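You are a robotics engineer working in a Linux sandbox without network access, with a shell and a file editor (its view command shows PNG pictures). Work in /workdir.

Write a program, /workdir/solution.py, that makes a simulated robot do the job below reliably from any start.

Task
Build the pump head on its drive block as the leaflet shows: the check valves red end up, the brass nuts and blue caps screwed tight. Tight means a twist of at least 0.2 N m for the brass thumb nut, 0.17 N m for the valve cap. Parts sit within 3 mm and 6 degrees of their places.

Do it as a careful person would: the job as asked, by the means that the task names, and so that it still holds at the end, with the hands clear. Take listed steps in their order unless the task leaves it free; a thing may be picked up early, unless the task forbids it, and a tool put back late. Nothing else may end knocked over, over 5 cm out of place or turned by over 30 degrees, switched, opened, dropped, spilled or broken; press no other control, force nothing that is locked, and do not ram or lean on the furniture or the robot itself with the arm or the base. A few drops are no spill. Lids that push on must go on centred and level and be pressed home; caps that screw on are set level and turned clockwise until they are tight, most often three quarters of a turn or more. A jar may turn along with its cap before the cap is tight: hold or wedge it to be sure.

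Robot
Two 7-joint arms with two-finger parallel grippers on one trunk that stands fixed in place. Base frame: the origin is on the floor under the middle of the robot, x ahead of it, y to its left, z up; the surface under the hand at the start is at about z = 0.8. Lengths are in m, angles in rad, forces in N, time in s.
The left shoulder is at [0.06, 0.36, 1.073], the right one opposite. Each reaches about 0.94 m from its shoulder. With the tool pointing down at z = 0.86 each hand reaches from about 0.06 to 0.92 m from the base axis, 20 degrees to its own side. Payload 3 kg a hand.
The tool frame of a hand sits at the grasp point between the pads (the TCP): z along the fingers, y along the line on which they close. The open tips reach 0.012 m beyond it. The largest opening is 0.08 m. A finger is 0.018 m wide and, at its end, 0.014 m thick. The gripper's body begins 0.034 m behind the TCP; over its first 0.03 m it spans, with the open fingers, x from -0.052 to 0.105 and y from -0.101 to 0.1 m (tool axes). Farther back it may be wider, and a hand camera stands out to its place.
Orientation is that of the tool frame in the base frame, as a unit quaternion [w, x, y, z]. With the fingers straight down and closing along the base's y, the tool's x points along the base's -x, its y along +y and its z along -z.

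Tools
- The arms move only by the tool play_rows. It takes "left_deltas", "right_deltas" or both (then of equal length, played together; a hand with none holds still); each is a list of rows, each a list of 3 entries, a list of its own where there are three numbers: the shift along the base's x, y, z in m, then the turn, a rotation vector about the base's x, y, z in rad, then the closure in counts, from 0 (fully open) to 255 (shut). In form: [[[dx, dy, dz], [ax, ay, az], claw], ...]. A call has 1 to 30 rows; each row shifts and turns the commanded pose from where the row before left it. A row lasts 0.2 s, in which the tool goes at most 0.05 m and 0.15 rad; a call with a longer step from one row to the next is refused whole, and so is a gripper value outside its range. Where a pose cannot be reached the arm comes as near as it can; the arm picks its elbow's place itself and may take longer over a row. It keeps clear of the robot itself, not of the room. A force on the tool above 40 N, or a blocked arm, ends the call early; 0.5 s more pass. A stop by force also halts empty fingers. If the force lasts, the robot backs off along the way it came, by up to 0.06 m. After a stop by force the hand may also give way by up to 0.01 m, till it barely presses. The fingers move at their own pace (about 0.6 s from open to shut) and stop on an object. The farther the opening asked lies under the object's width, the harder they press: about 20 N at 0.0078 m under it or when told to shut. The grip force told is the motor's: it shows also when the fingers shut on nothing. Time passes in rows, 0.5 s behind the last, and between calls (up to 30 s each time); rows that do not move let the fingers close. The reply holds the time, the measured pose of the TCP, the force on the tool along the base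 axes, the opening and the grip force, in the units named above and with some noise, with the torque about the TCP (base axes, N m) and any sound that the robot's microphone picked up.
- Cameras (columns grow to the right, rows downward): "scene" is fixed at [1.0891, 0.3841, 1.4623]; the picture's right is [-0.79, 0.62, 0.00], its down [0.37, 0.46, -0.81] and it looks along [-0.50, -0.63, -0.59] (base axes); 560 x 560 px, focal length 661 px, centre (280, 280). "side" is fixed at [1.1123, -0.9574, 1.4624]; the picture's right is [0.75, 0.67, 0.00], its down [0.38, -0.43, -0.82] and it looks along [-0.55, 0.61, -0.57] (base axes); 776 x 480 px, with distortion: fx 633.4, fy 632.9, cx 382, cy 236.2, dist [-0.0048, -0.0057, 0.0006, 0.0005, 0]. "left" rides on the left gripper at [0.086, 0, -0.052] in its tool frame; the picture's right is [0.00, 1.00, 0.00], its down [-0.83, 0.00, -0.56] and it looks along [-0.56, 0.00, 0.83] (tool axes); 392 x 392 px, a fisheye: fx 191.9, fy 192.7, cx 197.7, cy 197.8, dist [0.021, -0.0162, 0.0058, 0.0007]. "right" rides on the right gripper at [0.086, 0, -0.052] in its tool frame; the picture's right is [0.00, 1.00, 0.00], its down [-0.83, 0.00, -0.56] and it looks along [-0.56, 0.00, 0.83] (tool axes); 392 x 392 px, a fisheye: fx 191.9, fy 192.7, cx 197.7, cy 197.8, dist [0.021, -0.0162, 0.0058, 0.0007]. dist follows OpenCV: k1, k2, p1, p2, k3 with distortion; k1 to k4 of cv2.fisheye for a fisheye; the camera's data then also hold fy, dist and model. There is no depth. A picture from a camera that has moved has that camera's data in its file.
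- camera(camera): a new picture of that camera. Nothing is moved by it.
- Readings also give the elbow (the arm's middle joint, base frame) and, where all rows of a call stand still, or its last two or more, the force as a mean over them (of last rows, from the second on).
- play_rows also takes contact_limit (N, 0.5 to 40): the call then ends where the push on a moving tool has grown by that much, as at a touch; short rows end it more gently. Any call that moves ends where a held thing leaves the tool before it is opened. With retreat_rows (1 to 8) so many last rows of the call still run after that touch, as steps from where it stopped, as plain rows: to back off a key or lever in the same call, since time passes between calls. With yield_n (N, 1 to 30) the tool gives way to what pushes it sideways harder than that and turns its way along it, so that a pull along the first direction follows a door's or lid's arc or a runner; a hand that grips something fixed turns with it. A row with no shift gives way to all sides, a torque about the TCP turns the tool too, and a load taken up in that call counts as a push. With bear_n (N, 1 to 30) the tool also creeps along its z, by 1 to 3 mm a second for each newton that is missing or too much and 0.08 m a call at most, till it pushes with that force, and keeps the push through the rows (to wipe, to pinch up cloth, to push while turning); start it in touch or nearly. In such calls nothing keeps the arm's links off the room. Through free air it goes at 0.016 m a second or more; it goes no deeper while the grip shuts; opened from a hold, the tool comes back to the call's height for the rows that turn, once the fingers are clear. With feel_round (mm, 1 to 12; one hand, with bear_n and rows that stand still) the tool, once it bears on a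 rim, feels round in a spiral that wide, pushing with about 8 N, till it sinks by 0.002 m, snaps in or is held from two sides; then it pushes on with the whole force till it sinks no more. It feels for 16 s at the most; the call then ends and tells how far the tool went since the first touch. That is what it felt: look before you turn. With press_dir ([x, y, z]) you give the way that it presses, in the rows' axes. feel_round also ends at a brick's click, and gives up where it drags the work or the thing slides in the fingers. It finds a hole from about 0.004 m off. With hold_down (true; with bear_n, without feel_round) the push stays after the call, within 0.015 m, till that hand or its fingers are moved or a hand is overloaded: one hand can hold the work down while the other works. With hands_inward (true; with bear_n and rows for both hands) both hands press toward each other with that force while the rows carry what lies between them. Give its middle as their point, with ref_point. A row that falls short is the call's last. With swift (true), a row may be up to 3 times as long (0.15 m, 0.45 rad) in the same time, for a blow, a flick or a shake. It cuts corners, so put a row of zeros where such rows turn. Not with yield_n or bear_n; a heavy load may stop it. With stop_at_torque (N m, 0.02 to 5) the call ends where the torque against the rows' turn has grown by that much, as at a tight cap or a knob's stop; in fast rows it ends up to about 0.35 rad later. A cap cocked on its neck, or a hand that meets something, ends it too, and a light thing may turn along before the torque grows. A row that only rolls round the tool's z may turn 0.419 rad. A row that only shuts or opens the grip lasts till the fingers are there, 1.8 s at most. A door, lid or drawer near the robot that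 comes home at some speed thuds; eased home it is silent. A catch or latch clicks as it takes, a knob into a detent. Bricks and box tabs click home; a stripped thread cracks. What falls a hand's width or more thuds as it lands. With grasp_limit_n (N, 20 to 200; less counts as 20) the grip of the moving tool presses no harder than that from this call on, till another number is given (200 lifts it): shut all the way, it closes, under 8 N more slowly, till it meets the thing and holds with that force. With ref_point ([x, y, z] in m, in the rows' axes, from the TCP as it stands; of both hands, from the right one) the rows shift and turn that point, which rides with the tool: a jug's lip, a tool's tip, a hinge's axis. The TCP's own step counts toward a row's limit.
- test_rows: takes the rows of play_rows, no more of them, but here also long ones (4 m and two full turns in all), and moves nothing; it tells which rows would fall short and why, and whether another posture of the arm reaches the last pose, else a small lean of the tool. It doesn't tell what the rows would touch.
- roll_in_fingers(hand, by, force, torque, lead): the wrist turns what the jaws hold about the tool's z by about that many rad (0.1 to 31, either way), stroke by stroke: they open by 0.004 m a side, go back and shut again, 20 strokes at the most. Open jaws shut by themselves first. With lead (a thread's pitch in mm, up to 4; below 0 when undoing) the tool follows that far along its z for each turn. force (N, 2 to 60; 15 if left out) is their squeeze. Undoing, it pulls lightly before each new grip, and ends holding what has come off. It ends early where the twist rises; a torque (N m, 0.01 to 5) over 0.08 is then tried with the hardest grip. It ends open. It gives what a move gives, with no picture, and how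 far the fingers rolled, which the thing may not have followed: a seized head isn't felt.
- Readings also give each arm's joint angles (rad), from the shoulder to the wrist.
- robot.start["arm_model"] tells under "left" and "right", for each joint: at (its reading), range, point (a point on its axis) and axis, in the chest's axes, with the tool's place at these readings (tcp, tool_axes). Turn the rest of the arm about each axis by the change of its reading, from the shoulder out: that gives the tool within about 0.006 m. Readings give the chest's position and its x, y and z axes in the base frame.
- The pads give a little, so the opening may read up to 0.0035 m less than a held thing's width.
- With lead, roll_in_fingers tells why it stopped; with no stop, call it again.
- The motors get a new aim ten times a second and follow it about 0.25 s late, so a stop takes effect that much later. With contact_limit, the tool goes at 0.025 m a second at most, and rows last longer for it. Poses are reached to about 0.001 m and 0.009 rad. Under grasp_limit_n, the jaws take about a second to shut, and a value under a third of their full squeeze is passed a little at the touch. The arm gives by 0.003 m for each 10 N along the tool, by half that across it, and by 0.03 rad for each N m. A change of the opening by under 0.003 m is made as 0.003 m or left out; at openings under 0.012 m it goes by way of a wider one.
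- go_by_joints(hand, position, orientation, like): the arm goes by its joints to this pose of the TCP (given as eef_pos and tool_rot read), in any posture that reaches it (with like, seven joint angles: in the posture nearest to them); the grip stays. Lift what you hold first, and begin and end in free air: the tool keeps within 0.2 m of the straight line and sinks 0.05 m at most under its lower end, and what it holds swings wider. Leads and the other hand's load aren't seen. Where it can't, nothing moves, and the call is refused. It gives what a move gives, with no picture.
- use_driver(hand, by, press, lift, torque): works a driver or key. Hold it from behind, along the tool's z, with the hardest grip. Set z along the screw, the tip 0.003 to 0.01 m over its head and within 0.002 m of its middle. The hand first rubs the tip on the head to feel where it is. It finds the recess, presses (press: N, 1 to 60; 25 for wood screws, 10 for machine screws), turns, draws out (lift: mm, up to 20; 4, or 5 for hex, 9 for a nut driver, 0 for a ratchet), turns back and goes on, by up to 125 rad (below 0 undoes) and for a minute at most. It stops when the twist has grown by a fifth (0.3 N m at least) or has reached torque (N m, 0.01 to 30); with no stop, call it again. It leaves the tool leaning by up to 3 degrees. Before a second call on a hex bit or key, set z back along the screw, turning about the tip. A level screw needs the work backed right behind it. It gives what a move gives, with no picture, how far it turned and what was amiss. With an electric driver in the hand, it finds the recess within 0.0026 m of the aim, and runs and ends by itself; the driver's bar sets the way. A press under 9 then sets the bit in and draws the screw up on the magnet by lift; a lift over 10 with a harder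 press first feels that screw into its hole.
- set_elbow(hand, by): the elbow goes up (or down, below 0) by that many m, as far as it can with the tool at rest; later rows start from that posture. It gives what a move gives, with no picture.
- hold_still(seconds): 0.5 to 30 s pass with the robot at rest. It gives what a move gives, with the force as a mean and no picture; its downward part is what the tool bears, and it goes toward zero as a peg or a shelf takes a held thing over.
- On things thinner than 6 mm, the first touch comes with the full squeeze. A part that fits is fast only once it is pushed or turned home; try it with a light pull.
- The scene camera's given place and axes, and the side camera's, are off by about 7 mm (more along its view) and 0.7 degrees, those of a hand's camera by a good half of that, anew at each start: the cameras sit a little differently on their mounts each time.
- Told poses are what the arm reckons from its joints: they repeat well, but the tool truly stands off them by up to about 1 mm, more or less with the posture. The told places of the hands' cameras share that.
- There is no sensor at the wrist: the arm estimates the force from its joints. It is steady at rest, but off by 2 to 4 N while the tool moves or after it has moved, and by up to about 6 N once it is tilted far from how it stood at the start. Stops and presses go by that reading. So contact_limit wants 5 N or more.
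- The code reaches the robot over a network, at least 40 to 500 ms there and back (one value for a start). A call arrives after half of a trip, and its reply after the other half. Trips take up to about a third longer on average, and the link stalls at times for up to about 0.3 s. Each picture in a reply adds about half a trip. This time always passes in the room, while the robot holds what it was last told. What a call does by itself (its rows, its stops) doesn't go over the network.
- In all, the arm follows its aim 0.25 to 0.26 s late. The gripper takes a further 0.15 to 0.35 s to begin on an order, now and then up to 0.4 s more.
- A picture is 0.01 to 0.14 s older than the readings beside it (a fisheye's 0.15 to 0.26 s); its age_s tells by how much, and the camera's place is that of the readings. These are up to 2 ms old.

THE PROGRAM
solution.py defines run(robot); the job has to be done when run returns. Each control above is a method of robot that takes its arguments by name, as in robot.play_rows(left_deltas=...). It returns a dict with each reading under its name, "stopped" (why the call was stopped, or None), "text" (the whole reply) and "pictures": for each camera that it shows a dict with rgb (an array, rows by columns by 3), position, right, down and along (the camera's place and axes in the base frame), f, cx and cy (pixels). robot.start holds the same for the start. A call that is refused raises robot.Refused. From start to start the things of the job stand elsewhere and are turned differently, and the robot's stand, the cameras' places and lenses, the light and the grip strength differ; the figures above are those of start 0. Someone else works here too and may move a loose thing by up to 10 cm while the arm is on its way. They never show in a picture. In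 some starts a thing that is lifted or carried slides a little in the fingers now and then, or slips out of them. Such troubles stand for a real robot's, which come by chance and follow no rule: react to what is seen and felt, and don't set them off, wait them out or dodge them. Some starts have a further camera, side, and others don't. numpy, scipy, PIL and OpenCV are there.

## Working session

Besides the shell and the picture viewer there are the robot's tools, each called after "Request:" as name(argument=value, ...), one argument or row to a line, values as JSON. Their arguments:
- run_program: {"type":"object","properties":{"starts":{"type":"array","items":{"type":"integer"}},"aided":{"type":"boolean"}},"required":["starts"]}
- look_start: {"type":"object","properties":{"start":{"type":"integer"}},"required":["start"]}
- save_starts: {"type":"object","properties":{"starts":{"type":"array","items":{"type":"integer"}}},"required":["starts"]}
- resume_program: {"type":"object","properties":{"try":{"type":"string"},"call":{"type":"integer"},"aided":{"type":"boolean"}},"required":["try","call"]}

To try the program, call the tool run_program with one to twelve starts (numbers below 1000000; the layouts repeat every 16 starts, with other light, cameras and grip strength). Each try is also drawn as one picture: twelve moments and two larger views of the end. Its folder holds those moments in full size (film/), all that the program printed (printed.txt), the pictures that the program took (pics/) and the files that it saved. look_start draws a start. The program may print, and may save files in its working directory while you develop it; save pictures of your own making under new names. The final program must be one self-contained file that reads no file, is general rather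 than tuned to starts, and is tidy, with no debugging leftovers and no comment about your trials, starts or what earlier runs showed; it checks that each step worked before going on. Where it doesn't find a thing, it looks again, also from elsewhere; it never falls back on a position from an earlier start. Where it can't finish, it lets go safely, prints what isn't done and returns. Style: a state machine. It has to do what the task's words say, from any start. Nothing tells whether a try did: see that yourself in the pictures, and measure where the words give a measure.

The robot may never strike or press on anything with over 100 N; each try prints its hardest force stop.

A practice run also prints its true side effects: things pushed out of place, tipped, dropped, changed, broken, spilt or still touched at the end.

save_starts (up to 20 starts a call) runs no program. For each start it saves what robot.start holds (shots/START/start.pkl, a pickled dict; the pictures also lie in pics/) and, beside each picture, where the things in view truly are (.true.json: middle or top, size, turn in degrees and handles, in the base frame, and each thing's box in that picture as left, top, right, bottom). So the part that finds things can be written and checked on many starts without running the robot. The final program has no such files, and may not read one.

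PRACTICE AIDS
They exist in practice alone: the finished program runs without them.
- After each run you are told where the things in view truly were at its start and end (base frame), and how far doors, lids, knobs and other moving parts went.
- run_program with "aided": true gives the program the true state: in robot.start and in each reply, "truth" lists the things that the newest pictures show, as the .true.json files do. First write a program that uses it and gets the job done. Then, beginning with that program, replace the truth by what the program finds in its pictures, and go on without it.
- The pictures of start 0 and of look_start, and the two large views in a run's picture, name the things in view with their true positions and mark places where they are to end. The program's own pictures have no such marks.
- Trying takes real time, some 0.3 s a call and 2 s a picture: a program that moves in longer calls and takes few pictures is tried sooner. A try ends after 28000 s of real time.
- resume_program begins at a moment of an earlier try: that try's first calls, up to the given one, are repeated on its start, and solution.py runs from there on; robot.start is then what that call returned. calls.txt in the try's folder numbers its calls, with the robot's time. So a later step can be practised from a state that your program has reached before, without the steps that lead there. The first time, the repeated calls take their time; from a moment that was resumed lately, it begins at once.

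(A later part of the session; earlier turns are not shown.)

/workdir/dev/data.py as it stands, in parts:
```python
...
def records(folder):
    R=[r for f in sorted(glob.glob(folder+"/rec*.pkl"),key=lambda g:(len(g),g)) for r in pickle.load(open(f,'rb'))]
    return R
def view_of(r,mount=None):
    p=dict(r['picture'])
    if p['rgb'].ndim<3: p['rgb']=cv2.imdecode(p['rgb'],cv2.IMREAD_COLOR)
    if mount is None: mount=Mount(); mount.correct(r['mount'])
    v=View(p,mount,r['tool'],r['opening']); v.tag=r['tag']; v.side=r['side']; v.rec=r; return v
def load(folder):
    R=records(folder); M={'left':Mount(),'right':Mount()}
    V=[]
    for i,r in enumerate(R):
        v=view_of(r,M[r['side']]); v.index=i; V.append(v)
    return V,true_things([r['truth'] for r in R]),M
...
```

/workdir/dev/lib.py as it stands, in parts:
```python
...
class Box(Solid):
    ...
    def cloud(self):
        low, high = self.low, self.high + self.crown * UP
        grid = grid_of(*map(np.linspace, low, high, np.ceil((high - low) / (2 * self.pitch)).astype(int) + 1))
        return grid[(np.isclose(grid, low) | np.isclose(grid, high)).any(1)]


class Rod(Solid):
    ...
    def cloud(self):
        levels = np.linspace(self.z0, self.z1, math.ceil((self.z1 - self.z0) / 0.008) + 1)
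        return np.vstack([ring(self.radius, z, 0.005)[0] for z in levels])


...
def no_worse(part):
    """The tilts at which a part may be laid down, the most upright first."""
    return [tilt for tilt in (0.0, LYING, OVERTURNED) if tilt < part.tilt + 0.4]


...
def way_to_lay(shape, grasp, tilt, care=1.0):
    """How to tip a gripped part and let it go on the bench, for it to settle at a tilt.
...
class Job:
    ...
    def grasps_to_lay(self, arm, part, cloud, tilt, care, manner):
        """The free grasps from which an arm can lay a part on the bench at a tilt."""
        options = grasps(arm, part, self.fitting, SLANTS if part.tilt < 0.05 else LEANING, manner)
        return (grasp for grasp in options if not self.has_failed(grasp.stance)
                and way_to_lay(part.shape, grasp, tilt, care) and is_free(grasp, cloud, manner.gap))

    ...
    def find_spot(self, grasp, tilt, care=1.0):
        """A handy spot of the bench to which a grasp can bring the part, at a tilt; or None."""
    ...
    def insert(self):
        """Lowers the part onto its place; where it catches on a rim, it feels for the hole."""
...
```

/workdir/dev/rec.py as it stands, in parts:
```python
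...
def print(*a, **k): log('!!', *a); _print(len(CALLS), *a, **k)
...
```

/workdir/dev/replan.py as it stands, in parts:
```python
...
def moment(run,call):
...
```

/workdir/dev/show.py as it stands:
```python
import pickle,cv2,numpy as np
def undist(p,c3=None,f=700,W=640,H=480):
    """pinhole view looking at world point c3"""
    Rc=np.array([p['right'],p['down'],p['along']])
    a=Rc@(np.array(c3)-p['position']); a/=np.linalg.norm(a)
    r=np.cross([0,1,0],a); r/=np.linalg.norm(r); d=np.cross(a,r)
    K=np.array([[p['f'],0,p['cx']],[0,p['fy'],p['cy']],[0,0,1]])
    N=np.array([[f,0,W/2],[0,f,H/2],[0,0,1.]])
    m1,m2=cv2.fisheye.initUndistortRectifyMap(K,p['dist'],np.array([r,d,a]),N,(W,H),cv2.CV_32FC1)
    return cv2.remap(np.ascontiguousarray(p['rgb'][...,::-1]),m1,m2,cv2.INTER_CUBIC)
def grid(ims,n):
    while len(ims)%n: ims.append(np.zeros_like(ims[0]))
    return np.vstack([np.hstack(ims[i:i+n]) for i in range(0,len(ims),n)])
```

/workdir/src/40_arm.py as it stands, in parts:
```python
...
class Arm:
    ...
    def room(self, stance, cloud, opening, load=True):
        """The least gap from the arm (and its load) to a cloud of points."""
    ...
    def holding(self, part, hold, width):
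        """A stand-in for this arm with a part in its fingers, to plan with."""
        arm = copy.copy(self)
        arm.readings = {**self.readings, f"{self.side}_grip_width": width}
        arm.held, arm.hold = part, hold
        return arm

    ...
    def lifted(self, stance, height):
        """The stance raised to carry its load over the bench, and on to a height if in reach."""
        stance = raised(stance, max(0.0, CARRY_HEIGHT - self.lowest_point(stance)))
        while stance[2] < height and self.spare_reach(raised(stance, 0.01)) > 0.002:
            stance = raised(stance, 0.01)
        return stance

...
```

```bash
cd /workdir && cat dev/v1.py; cat dev/u1.py; export OMP_NUM_THREADS=1; python dev/v1.py 047_start174:0,8,20,21,22,23,24,25,26,27,28,29; cat src/20_view.py
```

```text
import sys; sys.path.insert(0,'/workdir/dev')
from data import *
ims=[]
for a in sys.argv[1:]:
    run,idx=a.split(':'); R=records('/workdir/runs/'+run)
    for i in map(int,idx.split(',')):
        im=cv2.resize(bgr(view_of(R[i])),None,fx=1.25,fy=1.25); cv2.putText(im,f'{run[4:]} {i}',(5,15),0,.5,(0,255,255),1); ims.append(im)
while len(ims)%3: ims.append(ims[0]*0)
cv2.imwrite('/workdir/v/a.png',np.vstack([np.hstack(ims[i:i+3]) for i in range(0,len(ims),3)]))
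"""replay of a stock moment of an unaided run: u1.py RUN CALL kind"""
import sys; sys.path.insert(0,'/workdir/dev')
from data import *
BY={s.name:s for s in SHAPES.values()}
def stock(run,call):
    S=[s for s in pickle.load(open(f'/workdir/runs/{run}/moments.pkl','rb'))[0] if s['call']==call][0]
    R=records('/workdir/runs/'+run); V=[view_of(R[i]) for i in S['views']]
    for v,i in zip(V,S['views']): v.index=i
    sc=Scene(); sc.things=[Thing(BY[n],p) for n,p,*_ in S['things']]
    for t,(_,_,t.fitted,t.held,t.doubtful) in zip(sc.things,S['things']): pass
    sc.astray={BY[n] for n in S['astray']}
    return S,V,sc
if __name__=='__main__':
    S,V,sc=stock(sys.argv[1],int(sys.argv[2])); got=[]
    lib.note=lambda k,*a: got.extend(a[1]) if k=='stock' else None
    sc.take_stock(V,S['area']); ims=[]
    for g in got[:int(sys.argv[3])]:
        t=g.thing; W=best_views(t,V,[sc.leaflet])
        print(f'{g.merit:.2f}',t.middle,f'tilt {math.degrees(t.tilt):.0f}','edges',[round(support(t,[v],[sc.leaflet]),2) for v in W],'paint',round(paint_share(t,W,[sc.leaflet]),2),[v.index for v in W])
        for v in W:
            half=int(np.clip(192*t.shape.radius*1.3/norm(v.eye-t.middle),30,110)); ims.append(cv2.resize(crop(v,[t],t.middle,half,4),(330,330),interpolation=cv2.INTER_AREA))
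        while len(ims)%4: ims.append(ims[0]*0)
    cv2.imwrite('/workdir/v/a.png',np.vstack([np.hstack(ims[i:i+4]) for i in range(0,len(ims),4)]))

# ---------------------------------------------------------------------------- pictures

CAMERA_AT = np.array([0.0865, 0.0, -0.052])
CAMERA_SLANT = 0.597


def finger_boxes(opening):
    """The fingers in the tool frame, as (low corner, high corner)."""
    boxes = []
    for sign in BOTH:
        for wide, inner, outer, z0, z1 in ((0.0092, 0, 0.014, -0.012, 0.012),
                                           (0.0115, 0.003, 0.021, -0.018, -0.008),
                                           (0.0115, 0.003, 0.028, -0.034, -0.018)):
            y0, y1 = sorted(sign * (opening / 2 + y) for y in (inner, outer))
            boxes.append((np.array([-wide, y0, z0]), np.array([wide, y1, z1])))
    return boxes


PALM = (np.array([-0.032, -0.102, -0.1]), np.array([0.032, 0.102, -0.034]))
PALM_SPOTS = np.array([(0.028, y, z) for y in np.linspace(-0.012, 0.012, 9) for z in (-0.052, -0.058)])
# The hue of each paint and its latitude, in degrees, and the chroma from which it counts.
PAINTS = {"red": (2, 8, 22), "orange": (18, 7, 30), "brass": (43, 7, 35), "tan": (37, 9, 14),
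          "cream": (40, 20, 6), "green": (107, 25, 6), "blue": (-136, 20, 22)}


def sample(image, pixels, order=cv2.INTER_LINEAR):
    """The image's values at any array of pixel places."""
    flat = pixels.reshape(-1, 2).astype(np.float32)
    padded = np.zeros((max(1, math.ceil(len(flat) / 512)) * 512, 2), np.float32)
    padded[:len(flat)] = flat
    values = cv2.remap(image, padded.reshape(-1, 512, 2), None, order,
                       borderMode=cv2.BORDER_REPLICATE)
    values = values.reshape(len(padded), -1)[:len(flat)]
    return values.reshape(pixels.shape[:-1] + image.shape[2:])


class Mount:
    """How a hand camera truly sits, against its told place: shift and turn in its own axes."""

    def __init__(self):
        self.error = np.zeros(6)
        self.pose = np.eye(4)
        self.told, self.count = np.eye(4), 0

    def remember(self, told):
        """Averages the camera's told place in the tool frame, for the readings are noisy."""
        self.count += 1
        self.told = nudged(self.told, (told - self.told)[:3, 3] / self.count,
                           turn_between(self.told, told) / self.count)

    def correct(self, step):
        self.set_error(self.error + step)

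    def set_error(self, error):
        self.error = error
        self.pose = frame(self.error[:3], self.error[3:])


class Picture:
    """Pixels, with their colours balanced on the white palm of the hand, and maps made of them."""

    def __init__(self, rgb, palm):
        self.pixels = np.ascontiguousarray(np.asarray(rgb)[..., :3], np.uint8)
        white = np.median(sample(self.pixels, palm), 0) + 1
        self.brightness = white.mean()
        self.gains = (self.brightness / white).astype(np.float32)

    def slopes(self):
        smooth = cv2.GaussianBlur(self.pixels * self.gains, (0, 0), 0.6)
        return [cv2.Scharr(smooth, -1, *way, scale=1 / 32) for way in ((1, 0), (0, 1))]

    @functools.lru_cache(maxsize=40)
    def map(self, kind):
        """The likeness to a paint or, for "edges", the products of the slopes."""
        red, green, blue = cv2.split(self.pixels * self.gains)
        if kind == "edges":
            gx, gy = self.slopes()
            values = cv2.merge([(a * b).sum(-1) for a, b in ((gx, gx), (gx, gy), (gy, gy))])
        elif kind == "white":
            light = cv2.morphologyEx(green, cv2.MORPH_CLOSE, np.ones((5, 5)))
            values = np.clip((light / self.brightness - 0.45) / 0.25, 0, 1)
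        else:
            hue, latitude, least = PAINTS[kind]
            chroma = red - (green + blue) / 2 + 0.866j * (green - blue)
            off = np.angle(chroma * np.exp(-1j * math.radians(hue)), deg=True) / latitude
            power = np.abs(chroma) ** 2
            values = np.exp(-0.5 * off ** 2) * power / (power + least ** 2)
            if kind == "cream":
                values = np.minimum(0.8 * values + 0.5 * self.map("white"), 1)  # strong light bleaches it
        return cv2.GaussianBlur(values.astype(np.float32), (0, 0), 0.7)

    def edge_choices(self, pixels, normals, dark, reach):
        """Edges across each normal, within `reach` pixels: their offsets and their merits."""
        steps = np.arange(-math.ceil(2 * reach) - 1, math.ceil(2 * reach) + 2) / 2
        places = pixels[:, None] + steps[:, None] * normals[:, None]
        gx, gy = (sample(slope, places, cv2.INTER_CUBIC) for slope in self.slopes())
        nx, ny = normals[:, 0, None, None], normals[:, 1, None, None]
        across = gx * nx + gy * ny
        strength = norm(across)
        before, here, after = strength[:, :-2], strength[:, 1:-1], strength[:, 2:]
        peak = (here > before) & (here >= after)
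        peak &= ~dark[:, None] | (across.sum(-1)[:, 1:-1] > 0)
        offsets = steps[1:-1] + peak * 0.25 * (after - before) / np.maximum(
            2 * here - before - after, 1e-6)
        clean = np.maximum(here - 1.2 * norm(gx * ny - gy * nx)[:, 1:-1] - 2.0, 0)
        return offsets, peak * clean / (clean + 8.0)


class View:
    """A picture of a hand camera, with the hand's state and its load when it was taken."""

    def __init__(self, shot, mount, tool, opening, load=None):
        left, _, right = np.linalg.svd(np.array([shot[k] for k in ("right", "down", "along")]).T)
        self.told = frame(shot["position"])
        self.told[:3, :3] = left @ right
        mount.remember(inverse(tool) @ self.told)
        self.mount, self.tool, self.opening = mount, self.told @ inverse(mount.told), opening
        self.load = copy.copy(load)
        self.focal = np.array([shot["f"], shot["fy"]])
        self.centre = np.array([shot["cx"], shot["cy"]])
        self.lens = np.append(np.asarray(shot["dist"])[3::-1], 1.0)
        self.picture = Picture(shot["rgb"], self.project(apply(self.tool, PALM_SPOTS)))

    @property
    def pose(self):
        return self.told @ self.mount.pose

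    @property
    def eye(self):
        return self.pose[:3, 3]

    def in_hand(self):
        """The same view with the tool frame for its world, to look at the load."""
        view = copy.copy(self)
        view.told, view.tool, view.load = inverse(self.tool) @ self.told, np.eye(4), None
        return view

    def project(self, points):
        local = apply(inverse(self.pose), points)
        aside = np.hypot(local[..., 0], local[..., 1]) + 1e-12
        angle = np.arctan2(aside, local[..., 2])
        scale = angle * np.polyval(self.lens, angle * angle) / aside
        return local[..., :2] * scale[..., None] * self.focal + self.centre

    def shows(self, points, margin=3.0):
        """Which points lie in the picture and are not behind the hand or its load."""
        pixels = self.project(points)
        last = np.array(self.picture.pixels.shape[1::-1]) - 1 - margin
        shown = ((pixels > margin) & (pixels < last)).all(1)
        shown &= norm((pixels - self.centre) / self.focal) < 1.04 - margin / self.focal[0]
        into = inverse(self.tool)
        local, eye = apply(into, points[shown]), apply(into, self.eye)
        free = np.ones(len(local), bool)
        for low, high in finger_boxes(self.opening + 0.002) + [PALM]:
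            enter, leave = slab(local, eye - local, low - 0.001, high + 0.001)
            free &= np.maximum(enter.max(1), 0) >= np.minimum(leave.min(1), 1)
        if self.load:
            free &= ~self.load.hides(points[shown], self.eye)
        shown[shown] = free
        return shown


# ---------------------------------------------------------------------------- fitting outlines

ON_BENCH = np.array([0.01, 0.01, 0.0004, 0.002, 0.002, 0.2])
TUMBLED = np.array([0.01, 0.01, 0.003, 0.15, 0.15, 0.2])
MOUNT_SPREAD = np.array([0.004] * 3 + [0.007] * 3)
ARM_SPREAD = np.array([0.0002] * 3 + [0.0007] * 3)
PIXEL_NOISE = 0.6


def in_sight(points, view, blockers, owner):
    """Which points of a thing show in a view, with no other thing before them."""
    shown = view.shows(points)
    for other in blockers:
        if other is not owner:
            shown &= ~other.hides(points, view.eye)
    return shown


class Match:
    """A thing's outline in one view, with the picture's edges near it."""

    def __init__(self, thing, view, blockers, reach):
        eye = view.eye
        points, along, out, dark = thing.shape.outline(apply(inverse(thing.pose), eye))
        points = apply(thing.pose, points)
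        shown = in_sight(points, view, blockers, thing)
        points, self.dark, turn = points[shown], dark[shown], thing.pose[:3, :3].T
        self.pixels = view.project(points)
        slope = (view.project(points[:, None] + 1e-5 * np.eye(3)) - self.pixels[:, None]) / 1e-5
        tangent = np.einsum("ni,nij->nj", along[shown] @ turn, slope)
        normals = unit(tangent[:, ::-1] * [1, -1])
        gain = np.einsum("nij,nj->ni", slope, normals)
        sign = np.where((gain * (out[shown] @ turn)).sum(1) < 0, -1.0, 1.0)[:, None]
        normals, gain = normals * sign, gain * sign
        self.offsets, self.merits = view.picture.edge_choices(self.pixels, normals, self.dark, reach)
        self.by_thing = np.hstack([gain, np.cross(points - thing.middle, gain)])
        axes = view.pose[:3, :3]
        self.by_camera = -np.hstack([gain @ axes, np.cross(points - eye, gain) @ axes])

    def pull(self, moved, blur):
        """Where the edges draw each point, once it has moved so far, and how firmly."""
        near = self.merits * np.exp(-0.5 * ((self.offsets - moved[:, None]) / blur) ** 2)
        total = near.sum(1) + 1e-9
        return (near * self.offsets).sum(1) / total, total / (total + 0.15)


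def fit(things, views, spread=ON_BENCH, reach=5.0, blockers=(), calibrate=False, axes=None):
    """Moves the things till their outlines lie on the edges in the views.

    `spread` tells how far each may plausibly shift and turn, along `axes` (the base's if none).
    With `calibrate` the cameras' mounts are corrected along with them.
    """
    axes = np.kron(np.eye(2), np.eye(3) if axes is None else axes)
    mounts = list(dict.fromkeys(view.mount for view in views)) if calibrate else []
    owners = list(things) + mounts + (list(views) if len(views) > 1 else [])
    slot = {owner: np.arange(6) + 6 * i for i, owner in enumerate(owners)}
    stiffness = np.diag(np.tile(ARM_SPREAD ** -2.0, len(owners)))
    so_far = np.zeros(6 * len(owners))
    for thing in things:
        stiffness[np.ix_(slot[thing], slot[thing])] = axes @ np.diag(spread ** -2.0) @ axes.T
    for mount in mounts:
        stiffness[slot[mount], slot[mount]] = MOUNT_SPREAD ** -2.0
        so_far[slot[mount]] = mount.error
    for span in (reach, max(2.5, reach / 2), 2.0):
        terms = []
        for thing, view in itertools.product(things, views):
            match = Match(thing, view, blockers, span)
            cameras = [owner for owner in (view.mount, view) if owner in slot]
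            terms.append((match, np.concatenate([slot[o] for o in [thing] + cameras]),
                          np.hstack([match.by_thing] + [match.by_camera] * len(cameras))))
        step = np.zeros(len(so_far))
        for blur in np.geomspace(0.6 * span, 0.7, 7):
            normal, force = stiffness.copy(), -stiffness @ so_far
            for match, columns, rows in terms:
                target, weight = match.pull(rows @ step[columns], blur)
                weighted = rows.T * weight / PIXEL_NOISE ** 2
                normal[np.ix_(columns, columns)] += weighted @ rows
                force[columns] += weighted @ target
            step = np.linalg.solve(normal, force)
        for thing in things:
            move = step[slot[thing]]
            thing.pose = nudged(thing.pose, move[:3], move[3:], thing.middle)
        for mount in mounts:
            mount.correct(step[slot[mount]])
        for owner in list(things) + mounts:
            so_far[slot[owner]] += step[slot[owner]]


def support(thing, views, blockers=(), if_hidden=0.0):
    """The share of the thing's outline that lies on edges in the views."""
    found = []
    for view in views:
        match = Match(thing, view, blockers, 2.0)
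        found.append(match.pull(np.zeros(len(match.pixels)), 0.7)[1])
    found = np.concatenate(found) if found else []
    return float(np.mean(found)) if len(found) >= 8 else if_hidden
```

View /workdir/v/a.png

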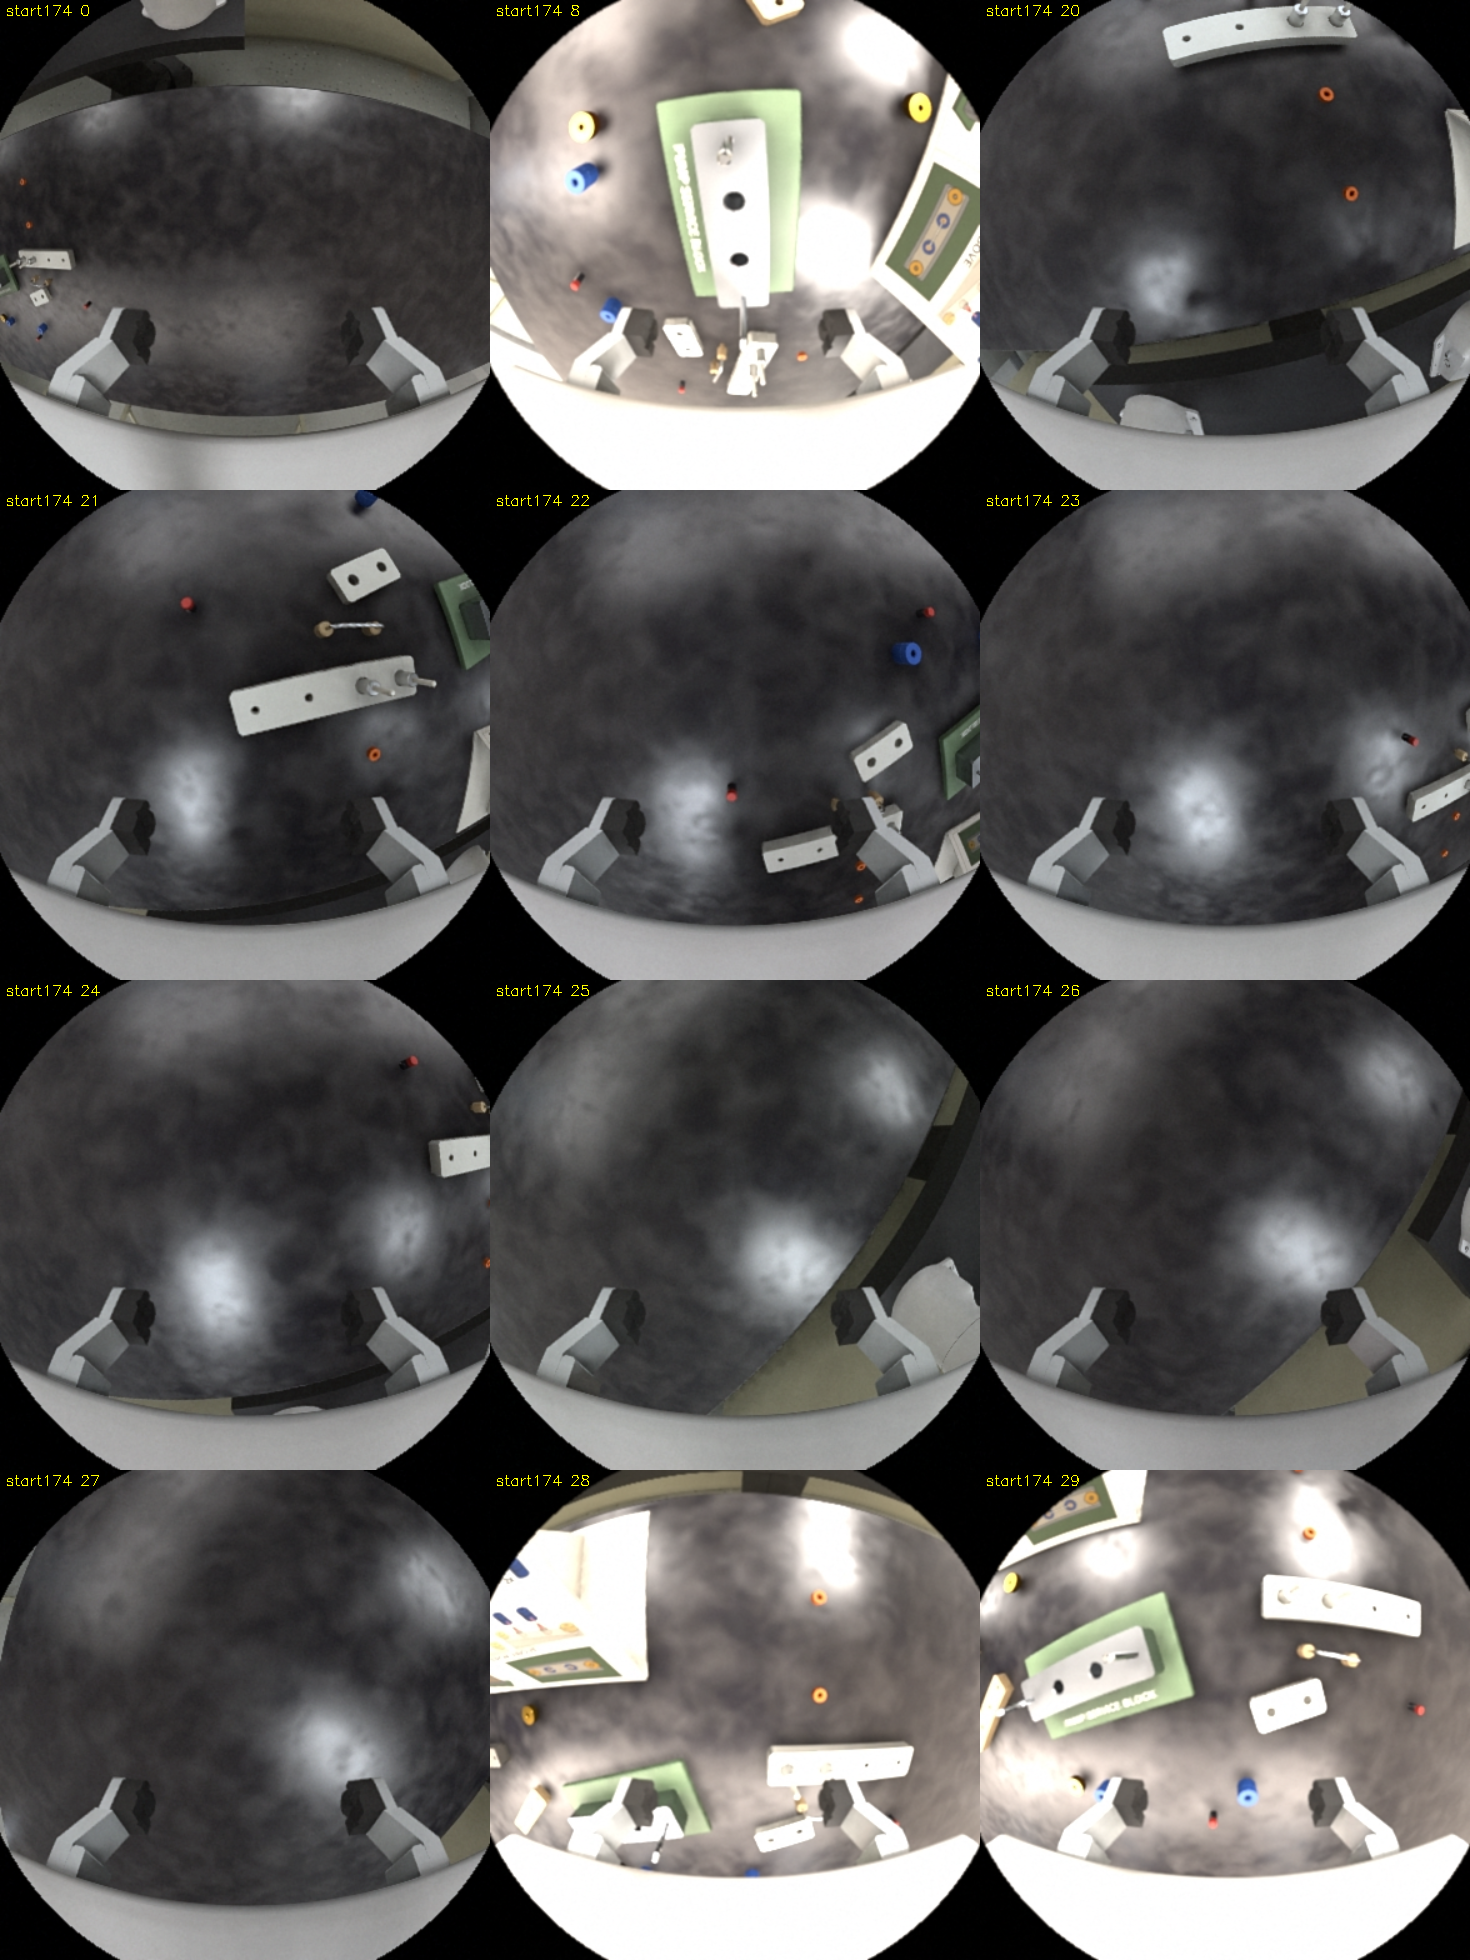

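```bash
cd /workdir && export OMP_NUM_THREADS=1; cat src/10_shapes.py | sed -n 150,290p; cat dev/replan.py; ls shots | wc -l; ls shots | sort -n | tr '\n' ' '
```

```text
    def laid(self, tilt, pitch=0.0):
        """The pose at a tilt, with its middle over the origin and its lowest point at no height."""
        pose = frame(turn=(0, pitch, 0)) @ frame(turn=(tilt, 0, 0))
        return nudged(pose, -np.append(apply(pose, self.middle)[:2], apply(pose, self.cloud)[:, 2].min()))

    def leanings(self):
        """The rarer poses in which it may come to rest: against another thing, or on its end."""
        offsets = [(by, 0.0) for by in (-0.6, -0.3, 0.3, 0.6)]
        if not self.is_round:
            offsets += list(itertools.product((-0.3, 0.0, 0.3), (-0.3, -0.14, 0.14, 0.3)))
        poses = [self.laid(tilt + by, pitch) for tilt in self.tilts for by, pitch in offsets
                 if 0 <= tilt + by <= math.pi]
        return poses + [self.laid(LYING, LYING)] * isinstance(self.solids[0], Box)

    def proppings(self):
        """The poses in which a long part may lodge on the block, at any height and slope."""
        poses = (nudged(self.laid(tilt, pitch), lift * UP) for tilt, pitch, lift in grid_of(
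            np.linspace(0, math.pi, 7), np.arange(-5, 6) * 0.19, np.arange(7) * 0.017))
        return [pose for pose in poses if 0.035 < apply(pose, self.middle)[2] < 0.125]


BORE_X, STUD_X = 0.025, 0.068
LYING, OVERTURNED = math.pi / 2, math.pi
BLOCK = Shape(
    "drive block",
    [Box(0.2, 0.11, 0, 0.012, "top", crown=0.003), Box(0.16, 0.046, 0.012, 0.05, "top")]
    + [Rod(s * STUD_X, 0.0029, 0.05, 0.105, "side") for s in BOTH],
    [Hole(s * BORE_X, 0.0077, 0.05) for s in BOTH], "green", [0])
PISTON = Shape(
    "piston",
    [Rod(0, 0.0068, 0, 0.036, "top side", "foot"), Rod(0, 0.0025, 0.036, 0.066, "top side")],
    colour="cream", painted=[1], is_round=True, tilts=(LYING,))
PLATE = Shape(
    "wash plate", [Box(0.156, 0.032, 0, 0.018, "top", "foot side")],
    [Hole(s * x, *mouth) for s in BOTH for x, *mouth in (
        (STUD_X, 0.0034, 0.018), (BORE_X, 0.003, 0.018), (STUD_X, 0.0034, 0, -1), (BORE_X, 0.0075, 0, -1))],
    "tan", tilts=(LYING, OVERTURNED))
SEAL = Shape(
    "piston seal", [Rod(0, 0.0069, 0, 0.0088, "top foot side")],
    [Hole(0, 0.0028, 0.0088), Hole(0, 0.0028, 0, -1)], "orange", is_round=True, tilts=(LYING,))
HEAD = Shape(
    "pump head",
    [Box(0.156, 0.032, 0, 0.028, "top", "foot side")]
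    + [Rod(s * BORE_X, 0.0079, 0.028, 0.042, "top side") for s in BOTH],
    [Hole(s * x, *mouth) for s in BOTH for x, *mouth in (
        (STUD_X, 0.0034, 0.028), (BORE_X, 0.0053, 0.0417), (BORE_X, 0.008, 0, -1))],
    tilts=(LYING, OVERTURNED))
NUT = Shape(
    "brass thumb nut",
    [Rod(0, 0.0128, 0.005, 0.017, "top side", "foot"), Rod(0, 0.008, 0, 0.005, "", "foot side")],
    [Hole(0, 0.0033, 0.017), Hole(0, 0.0033, 0, -1)], "brass",
    is_round=True, tilts=(0.8, LYING, OVERTURNED))
VALVE = Shape(
    "check valve",
    [Rod(0, 0.0049, 0.016, 0.024, "top foot side"), Rod(0, 0.0049, 0, 0.016, "side", "foot")],
    colour="red", painted=[0], is_round=True, tilts=(LYING, OVERTURNED))
CAP = Shape(
    "valve cap", [Rod(0, 0.0113, 0, 0.026, "top foot side")],
    [Hole(0, 0.0031, 0.0255), Hole(0, 0.009, 0, -1)], "blue", is_round=True, tilts=(LYING, OVERTURNED))
LINK = Shape(
    "link capillary",
    [Rod(s * BORE_X, 0.0065, 0.0088, 0.0243, "top foot side") for s in BOTH]
    + [Rod(s * BORE_X, 0.0027, 0, 0.0088, "", "foot side") for s in BOTH]
    + [Rod(s * BORE_X, 0.0015, 0.0243, 0.04, "", "side") for s in BOTH]
    + [Rod(0, 0.0015, -0.019, 0.019, "side", turn=(0, math.pi / 2, 0), z=0.0452)],
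    colour="tan", painted=[0, 1], tilts=(LYING,))
PISTON_HOLDER = Shape(
    "piston holder", [Box(0.189, 0.04, 0, 0.02, "top")],
    [Hole(x, 0.0033, 0.02) for x in (0.025, 0.075)], "white")
VALVE_HOLDER = Shape(
    "valve holder", [Box(0.075, 0.036, 0, 0.015, "top")],
    [Hole(s * 0.02, 0.0056, 0.015) for s in BOTH], "white")
LEAFLET = Shape(
    "leaflet",
    [Box(0.42, 0.298, -0.002, 0, "top", "", frame((0, -0.0215, 0.1345), (math.pi / 3, 0, 0)), 0.008),
     Box(0.42, 0.19, 0, 0.003, "top", pitch=0.01),
     Box(0.26, 0.08, 0, 0.15, place=frame((0, 0.04, 0)), pitch=0.01)],
    colour="white", painted=[0])


class Thing:
    """One thing on the bench, in a hand or on the block."""

    def __init__(self, shape, pose):
        self.shape, self.pose = shape, pose
        self.doubtful = self.held = self.fitted = self.fast = False

    @property
    def middle(self):
        return apply(self.pose, self.shape.middle)

    @property
    def floor(self):
        return self.cloud()[:, 2].min()

    @property
    def tilt(self):
        return math.acos(np.clip(self.pose[2, 2], -1, 1))

    @property
    def is_on_end(self):
        return not self.shape.is_round and abs(self.pose[2, 0]) > 0.995

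    @property
    def leans(self):
        """Whether it would not stay as it is on a bare top."""
        pitch = 0.0 if self.shape.is_round or self.is_on_end else abs(self.pose[2, 0])
        return max(pitch, min(abs(self.tilt - tilt) for tilt in self.shape.tilts)) > 0.1

    def cloud(self):
        return apply(self.pose, self.shape.cloud)

    def resting(self, tilt):
        """The same thing where it is, turned the shortest way to a tilt and set on the bench."""
        hinge = np.cross(UP, self.pose[:3, 2])
        yaw = math.atan2(hinge[1], hinge[0]) if tilt == LYING else yaw_of(self.pose)
        pitch = -math.copysign(LYING, self.pose[2, 0]) * self.is_on_end
        return Thing(self.shape, upright(*self.middle[:2], BENCH, yaw) @ self.shape.laid(tilt, pitch))

    def contains(self, points, grown=0.0):
        local = apply(inverse(self.pose), points)
        return self.shape.hides(local, local + 0.0001, grown).any()

    def hides(self, points, eye, grown=0.0005):
        sight = unit(points - eye)
        if norm(np.cross(sight, self.middle - eye)).min(initial=1.0) > self.shape.radius:
            return np.zeros(len(points), bool)
        into = inverse(self.pose)
        return self.shape.hides(apply(into, points), apply(into, eye), grown)

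"""replays a recorded plan moment: replan.py RUN CALL"""
import sys,pickle; sys.path.insert(0,'/workdir/dev')
from plans import *
np.set_printoptions(precision=3,suppress=True,linewidth=200)
def moment(run,call):
    P=[p for p in pickle.load(open(f'/workdir/runs/{run}/moments.pkl','rb'))[1] if p['call']<=call][-1]
    j=setup(int(run.split('start')[1])); sh={s.name:s for s in S.SHAPES.values()}; sh['valve holder']=S.VALVE_HOLDER
    j.scene.things=[]
    for n,pose,fitted,held,d in P['things']:
        t=S.Thing(sh[n],pose); t.fitted=fitted; j.scene.things.append(t)
    j.builder=j.arm=[a for a in j.arms if a.side==P['builder']][0]; j.arms[0].readings.update(P['readings'])
    j.fitting=[f for f in S.FITTINGS if f.shape.name==P['fitting']][0]; j.x=P['x']; j.part=j.loose_parts()[0]
    return j
if __name__=='__main__':
    j=moment(sys.argv[1],int(sys.argv[2])); p=j.part; cloud=j.scene.cloud(); print(p.middle,p.tilt,p.leans)
    for arm in j.arms:
        for m in (S.ROOMY,S.SNUG,S.SKEW):
            G=list(S.grasps(arm,p,j.fitting,S.SLANTS if p.tilt<.05 else S.LEANING,m)); F=[g for g in G if S.is_free(g,cloud,m.gap)]
            print(arm.side,m.gap,len(G),'reach',sum(arm.spare_reach(g.stance)>0 for g in G),'free',len(F),'layable',[sum(S.way_to_lay(p.shape,g,t) is not None for g in F) for t in S.no_worse(p)],[g.stance for g in F[:2]])
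    t=time.time(); print(j.plan().__name__,time.time()-t)
16
0 1 2 3 4 5 6 7 8 9 10 11 12 13 14 15 
```

```bash
cd /workdir && export OMP_NUM_THREADS=1; cat > dev/x3.py <<'E'
import sys; sys.path.insert(0,'/workdir/dev')
from data import *
out=[]
for f in sorted(glob.glob('/workdir/runs/0[2-9]*_start*/rec0.pkl')):
    R=pickle.load(open(f,'rb'))
    for side in('left','right'):
        rs=[r for r in R[:30] if r['side']==side and r['tag']=='calibrate'][:6]
        if not rs: continue
        V=[view_of(r) for r in rs]
        b=[v.picture.brightness for v in V]
        sat=[(v.picture.pixels[:280].min(-1)>245).mean() for v in V]
        out.append((np.mean(sat),np.mean(b),f.split('/')[-2],side,np.round(b)))
out.sort(key=lambda o:-o[0])
for o in out[:25]: print(f'{o[0]:.3f} {o[1]:.0f}',*o[2:])
print(len(out),np.percentile([o[1] for o in out],[0,5,25,50,75,90,95,100]))
E
timeout 550 python dev/x3.py
```

```text
0.122 238 047_start174 right [256. 256. 256. 191. 228. 242.]
0.013 180 028_start37 right [152. 166. 248. 133. 159. 223.]
0.010 143 043_start150 left [164. 124. 145. 109. 152. 161.]
0.010 139 042_start150 left [166. 124. 123. 109. 152. 161.]
0.010 139 044_start150 left [167. 124. 122. 109. 152. 162.]
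0.009 150 047_start176 left [148. 114. 188. 110. 164. 176.]
0.008 151 027_start16 right [168. 152. 214. 120. 113. 138.]
0.007 194 025_start9 left [203. 141. 256. 133. 206. 225.]
0.007 153 041_start142 left [147. 116. 216. 119. 166. 154.]
0.007 148 042_start149 left [145. 130. 170. 110. 162. 173.]
0.006 170 047_start176 right [185. 195. 255. 126. 124. 133.]
0.006 153 042_start145 left [204. 110. 201. 105. 208.  91.]
0.005 186 041_start141 right [156. 181. 230. 162. 178. 211.]
0.005 150 033_start79 right [176. 152. 200. 116. 127. 130.]
0.004 192 024_start9 left [191. 141. 251. 136. 229. 206.]
0.004 176 045_start162 left [186. 132. 211. 118. 216. 192.]
0.004 128 043_start150 right [104. 106. 176. 107. 176.  96.]
0.004 155 028_start43 right [155. 151. 202. 108. 142. 171.]
0.004 121 026_start6 left [158. 103.  97.  81. 150. 137.]
0.004 172 041_start142 right [184. 201. 252. 125. 135. 138.]
0.004 156 045_start160 right [181. 171. 232. 111. 105. 139.]
0.003 163 024_start7 right [190. 178. 217. 115. 132. 143.]
0.003 192 027_start26 right [202. 198. 256. 149. 173. 174.]
0.003 163 025_start7 right [188. 178. 216. 117. 132. 145.]
0.003 110 026_start6 right [ 96.  94. 159.  89. 145.  76.]
252 [ 88.8889 109.0431 125.8542 136.2361 150.6458 163.8806 172.0292 238.1944]
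```

```bash
cd /workdir && export OMP_NUM_THREADS=1; timeout 500 python dev/replan.py 047_start178 647; python dev/v1.py 047_start178:$(python - <<'E'
import sys; sys.path.insert(0,'/workdir/dev')
from data import *
R=records('/workdir/runs/047_start178'); print(','.join(str(i) for i,r in enumerate(R) if 636<r['call']<=647 or 753<r['call']<=759))
E
)
```

```text
[ 0.556 -0.735  0.809] 3.141592653589793 False
left 0.003 312 reach 0 free 0 layable [0, 0, 0] []
left 0.0008 1560 reach 0 free 0 layable [0, 0, 0] []
left 0.0015 936 reach 0 free 0 layable [0, 0, 0] []
right 0.003 312 reach 259 free 2 layable [0, 2, 2] [array([ 0.556, -0.732,  0.817,  1.572, -0.53 ,  0.   ]), array([ 0.556, -0.732,  0.821,  1.572, -0.58 ,  0.   ])]
right 0.0008 1560 reach 1299 free 26 layable [0, 26, 26] [array([ 0.556, -0.732,  0.817,  1.572, -0.48 ,  0.   ]), array([ 0.556, -0.729,  0.817,  1.572, -0.48 ,  0.   ])]
right 0.0015 936 reach 778 free 11 layable [0, 11, 11] [array([ 0.556, -0.732,  0.817,  1.571, -0.48 ,  0.   ]), array([ 0.556, -0.728,  0.817,  1.571, -0.48 ,  0.   ])]
drag 62.4267520904541
```

View /workdir/v/a.png

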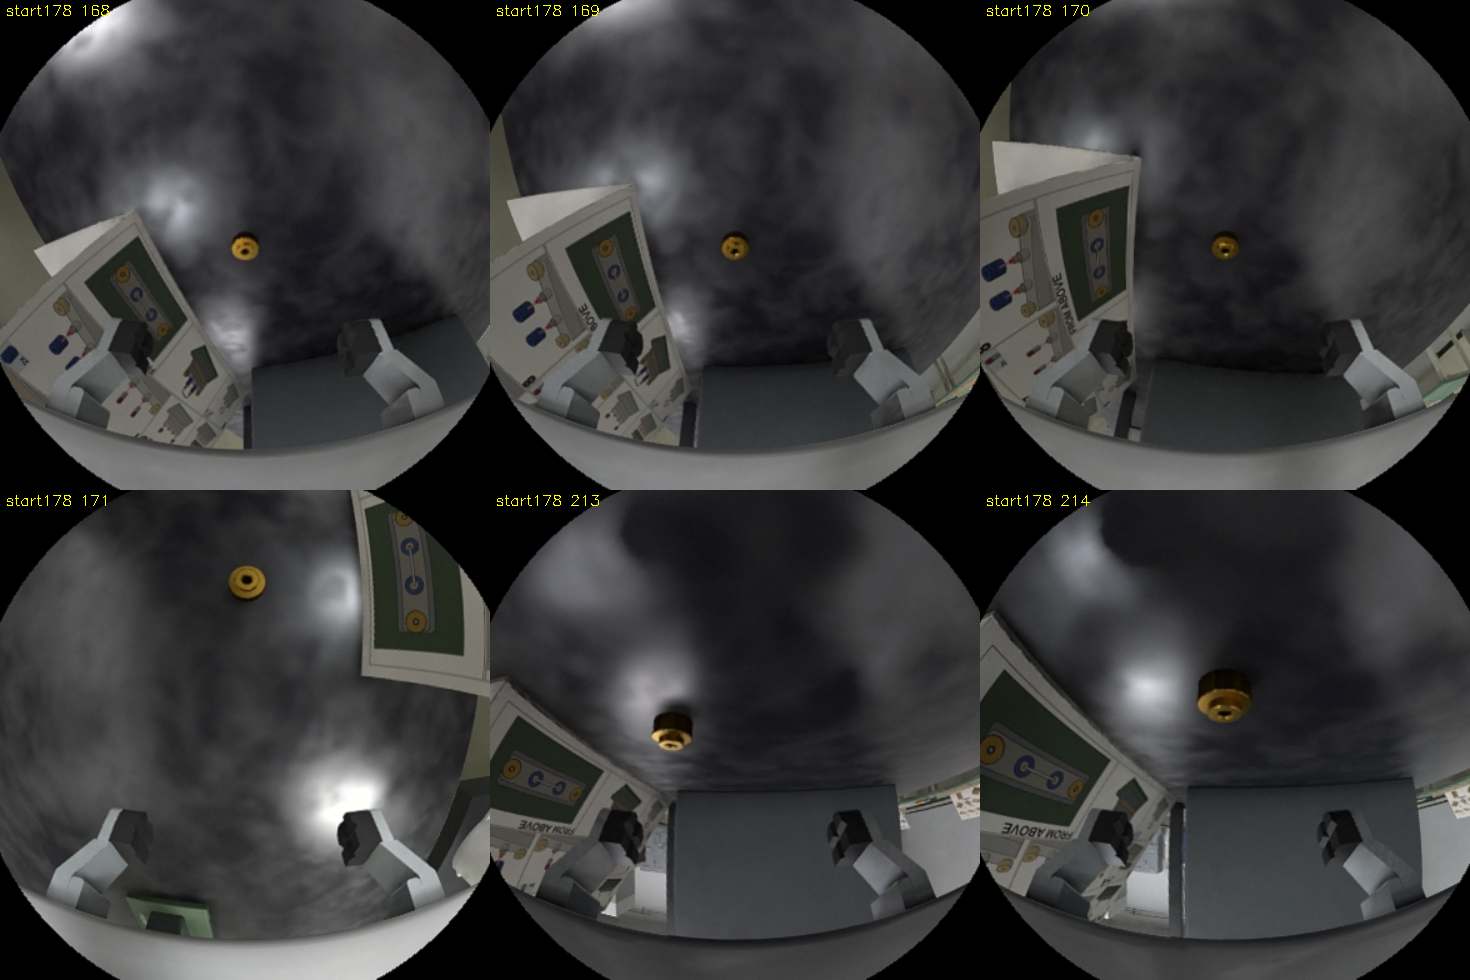

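```bash
cd /workdir && export OMP_NUM_THREADS=1; cat > dev/x4.py <<'E'
import sys; sys.path.insert(0,'/workdir/dev')
from replan import *
import itertools
j=moment('047_start178',647); p=j.part; cloud=j.scene.cloud(); arm=j.arms[1]; j.handy={}
for tilt in S.no_worse(p)[1:]:
  for g in list(j.grasps_to_lay(arm,p,cloud,tilt,1.0,S.ROOMY))[:2]:
    a=arm.holding(p,g.hold,g.width); c=j.scene.cloud(p)
    up=a.lifted(g.stance,0.9)
    print(tilt,g.stance,'room',arm.room(g.stance,cloud,g.opening),'lifted room',a.room(up,c,g.width),S.way_to_lay(p.shape,g,tilt).stance)
    t=time.time(); print(j.find_spot(g,tilt),time.time()-t)
E
timeout 500 python dev/x4.py
```

```text
1.5707963267948966 [ 0.556 -0.732  0.817  1.572 -0.53   0.   ] room 0.005082118310317352 lifted room 0.005082118310317352 [ 0.557 -1.552  0.822  1.572  1.004  0.   ]
None 2.603722095489502
1.5707963267948966 [ 0.556 -0.732  0.821  1.572 -0.58   0.   ] room 0.008499999999999964 lifted room 0.008687881930136032 [ 0.557 -1.557  0.821  1.572  0.991  0.   ]
None 2.2487990856170654
3.141592653589793 [ 0.556 -0.732  0.817  1.572 -0.53   0.   ] room 0.005082118310317352 lifted room 0.005082118310317352 [ 0.556 -0.732  0.817  1.572 -0.53   0.   ]
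None 2.2136754989624023
3.141592653589793 [ 0.556 -0.732  0.821  1.572 -0.58   0.   ] room 0.008499999999999964 lifted room 0.008687881930136032 [ 0.556 -0.732  0.821  1.572 -0.58   0.   ]
None 1.5602025985717773
```

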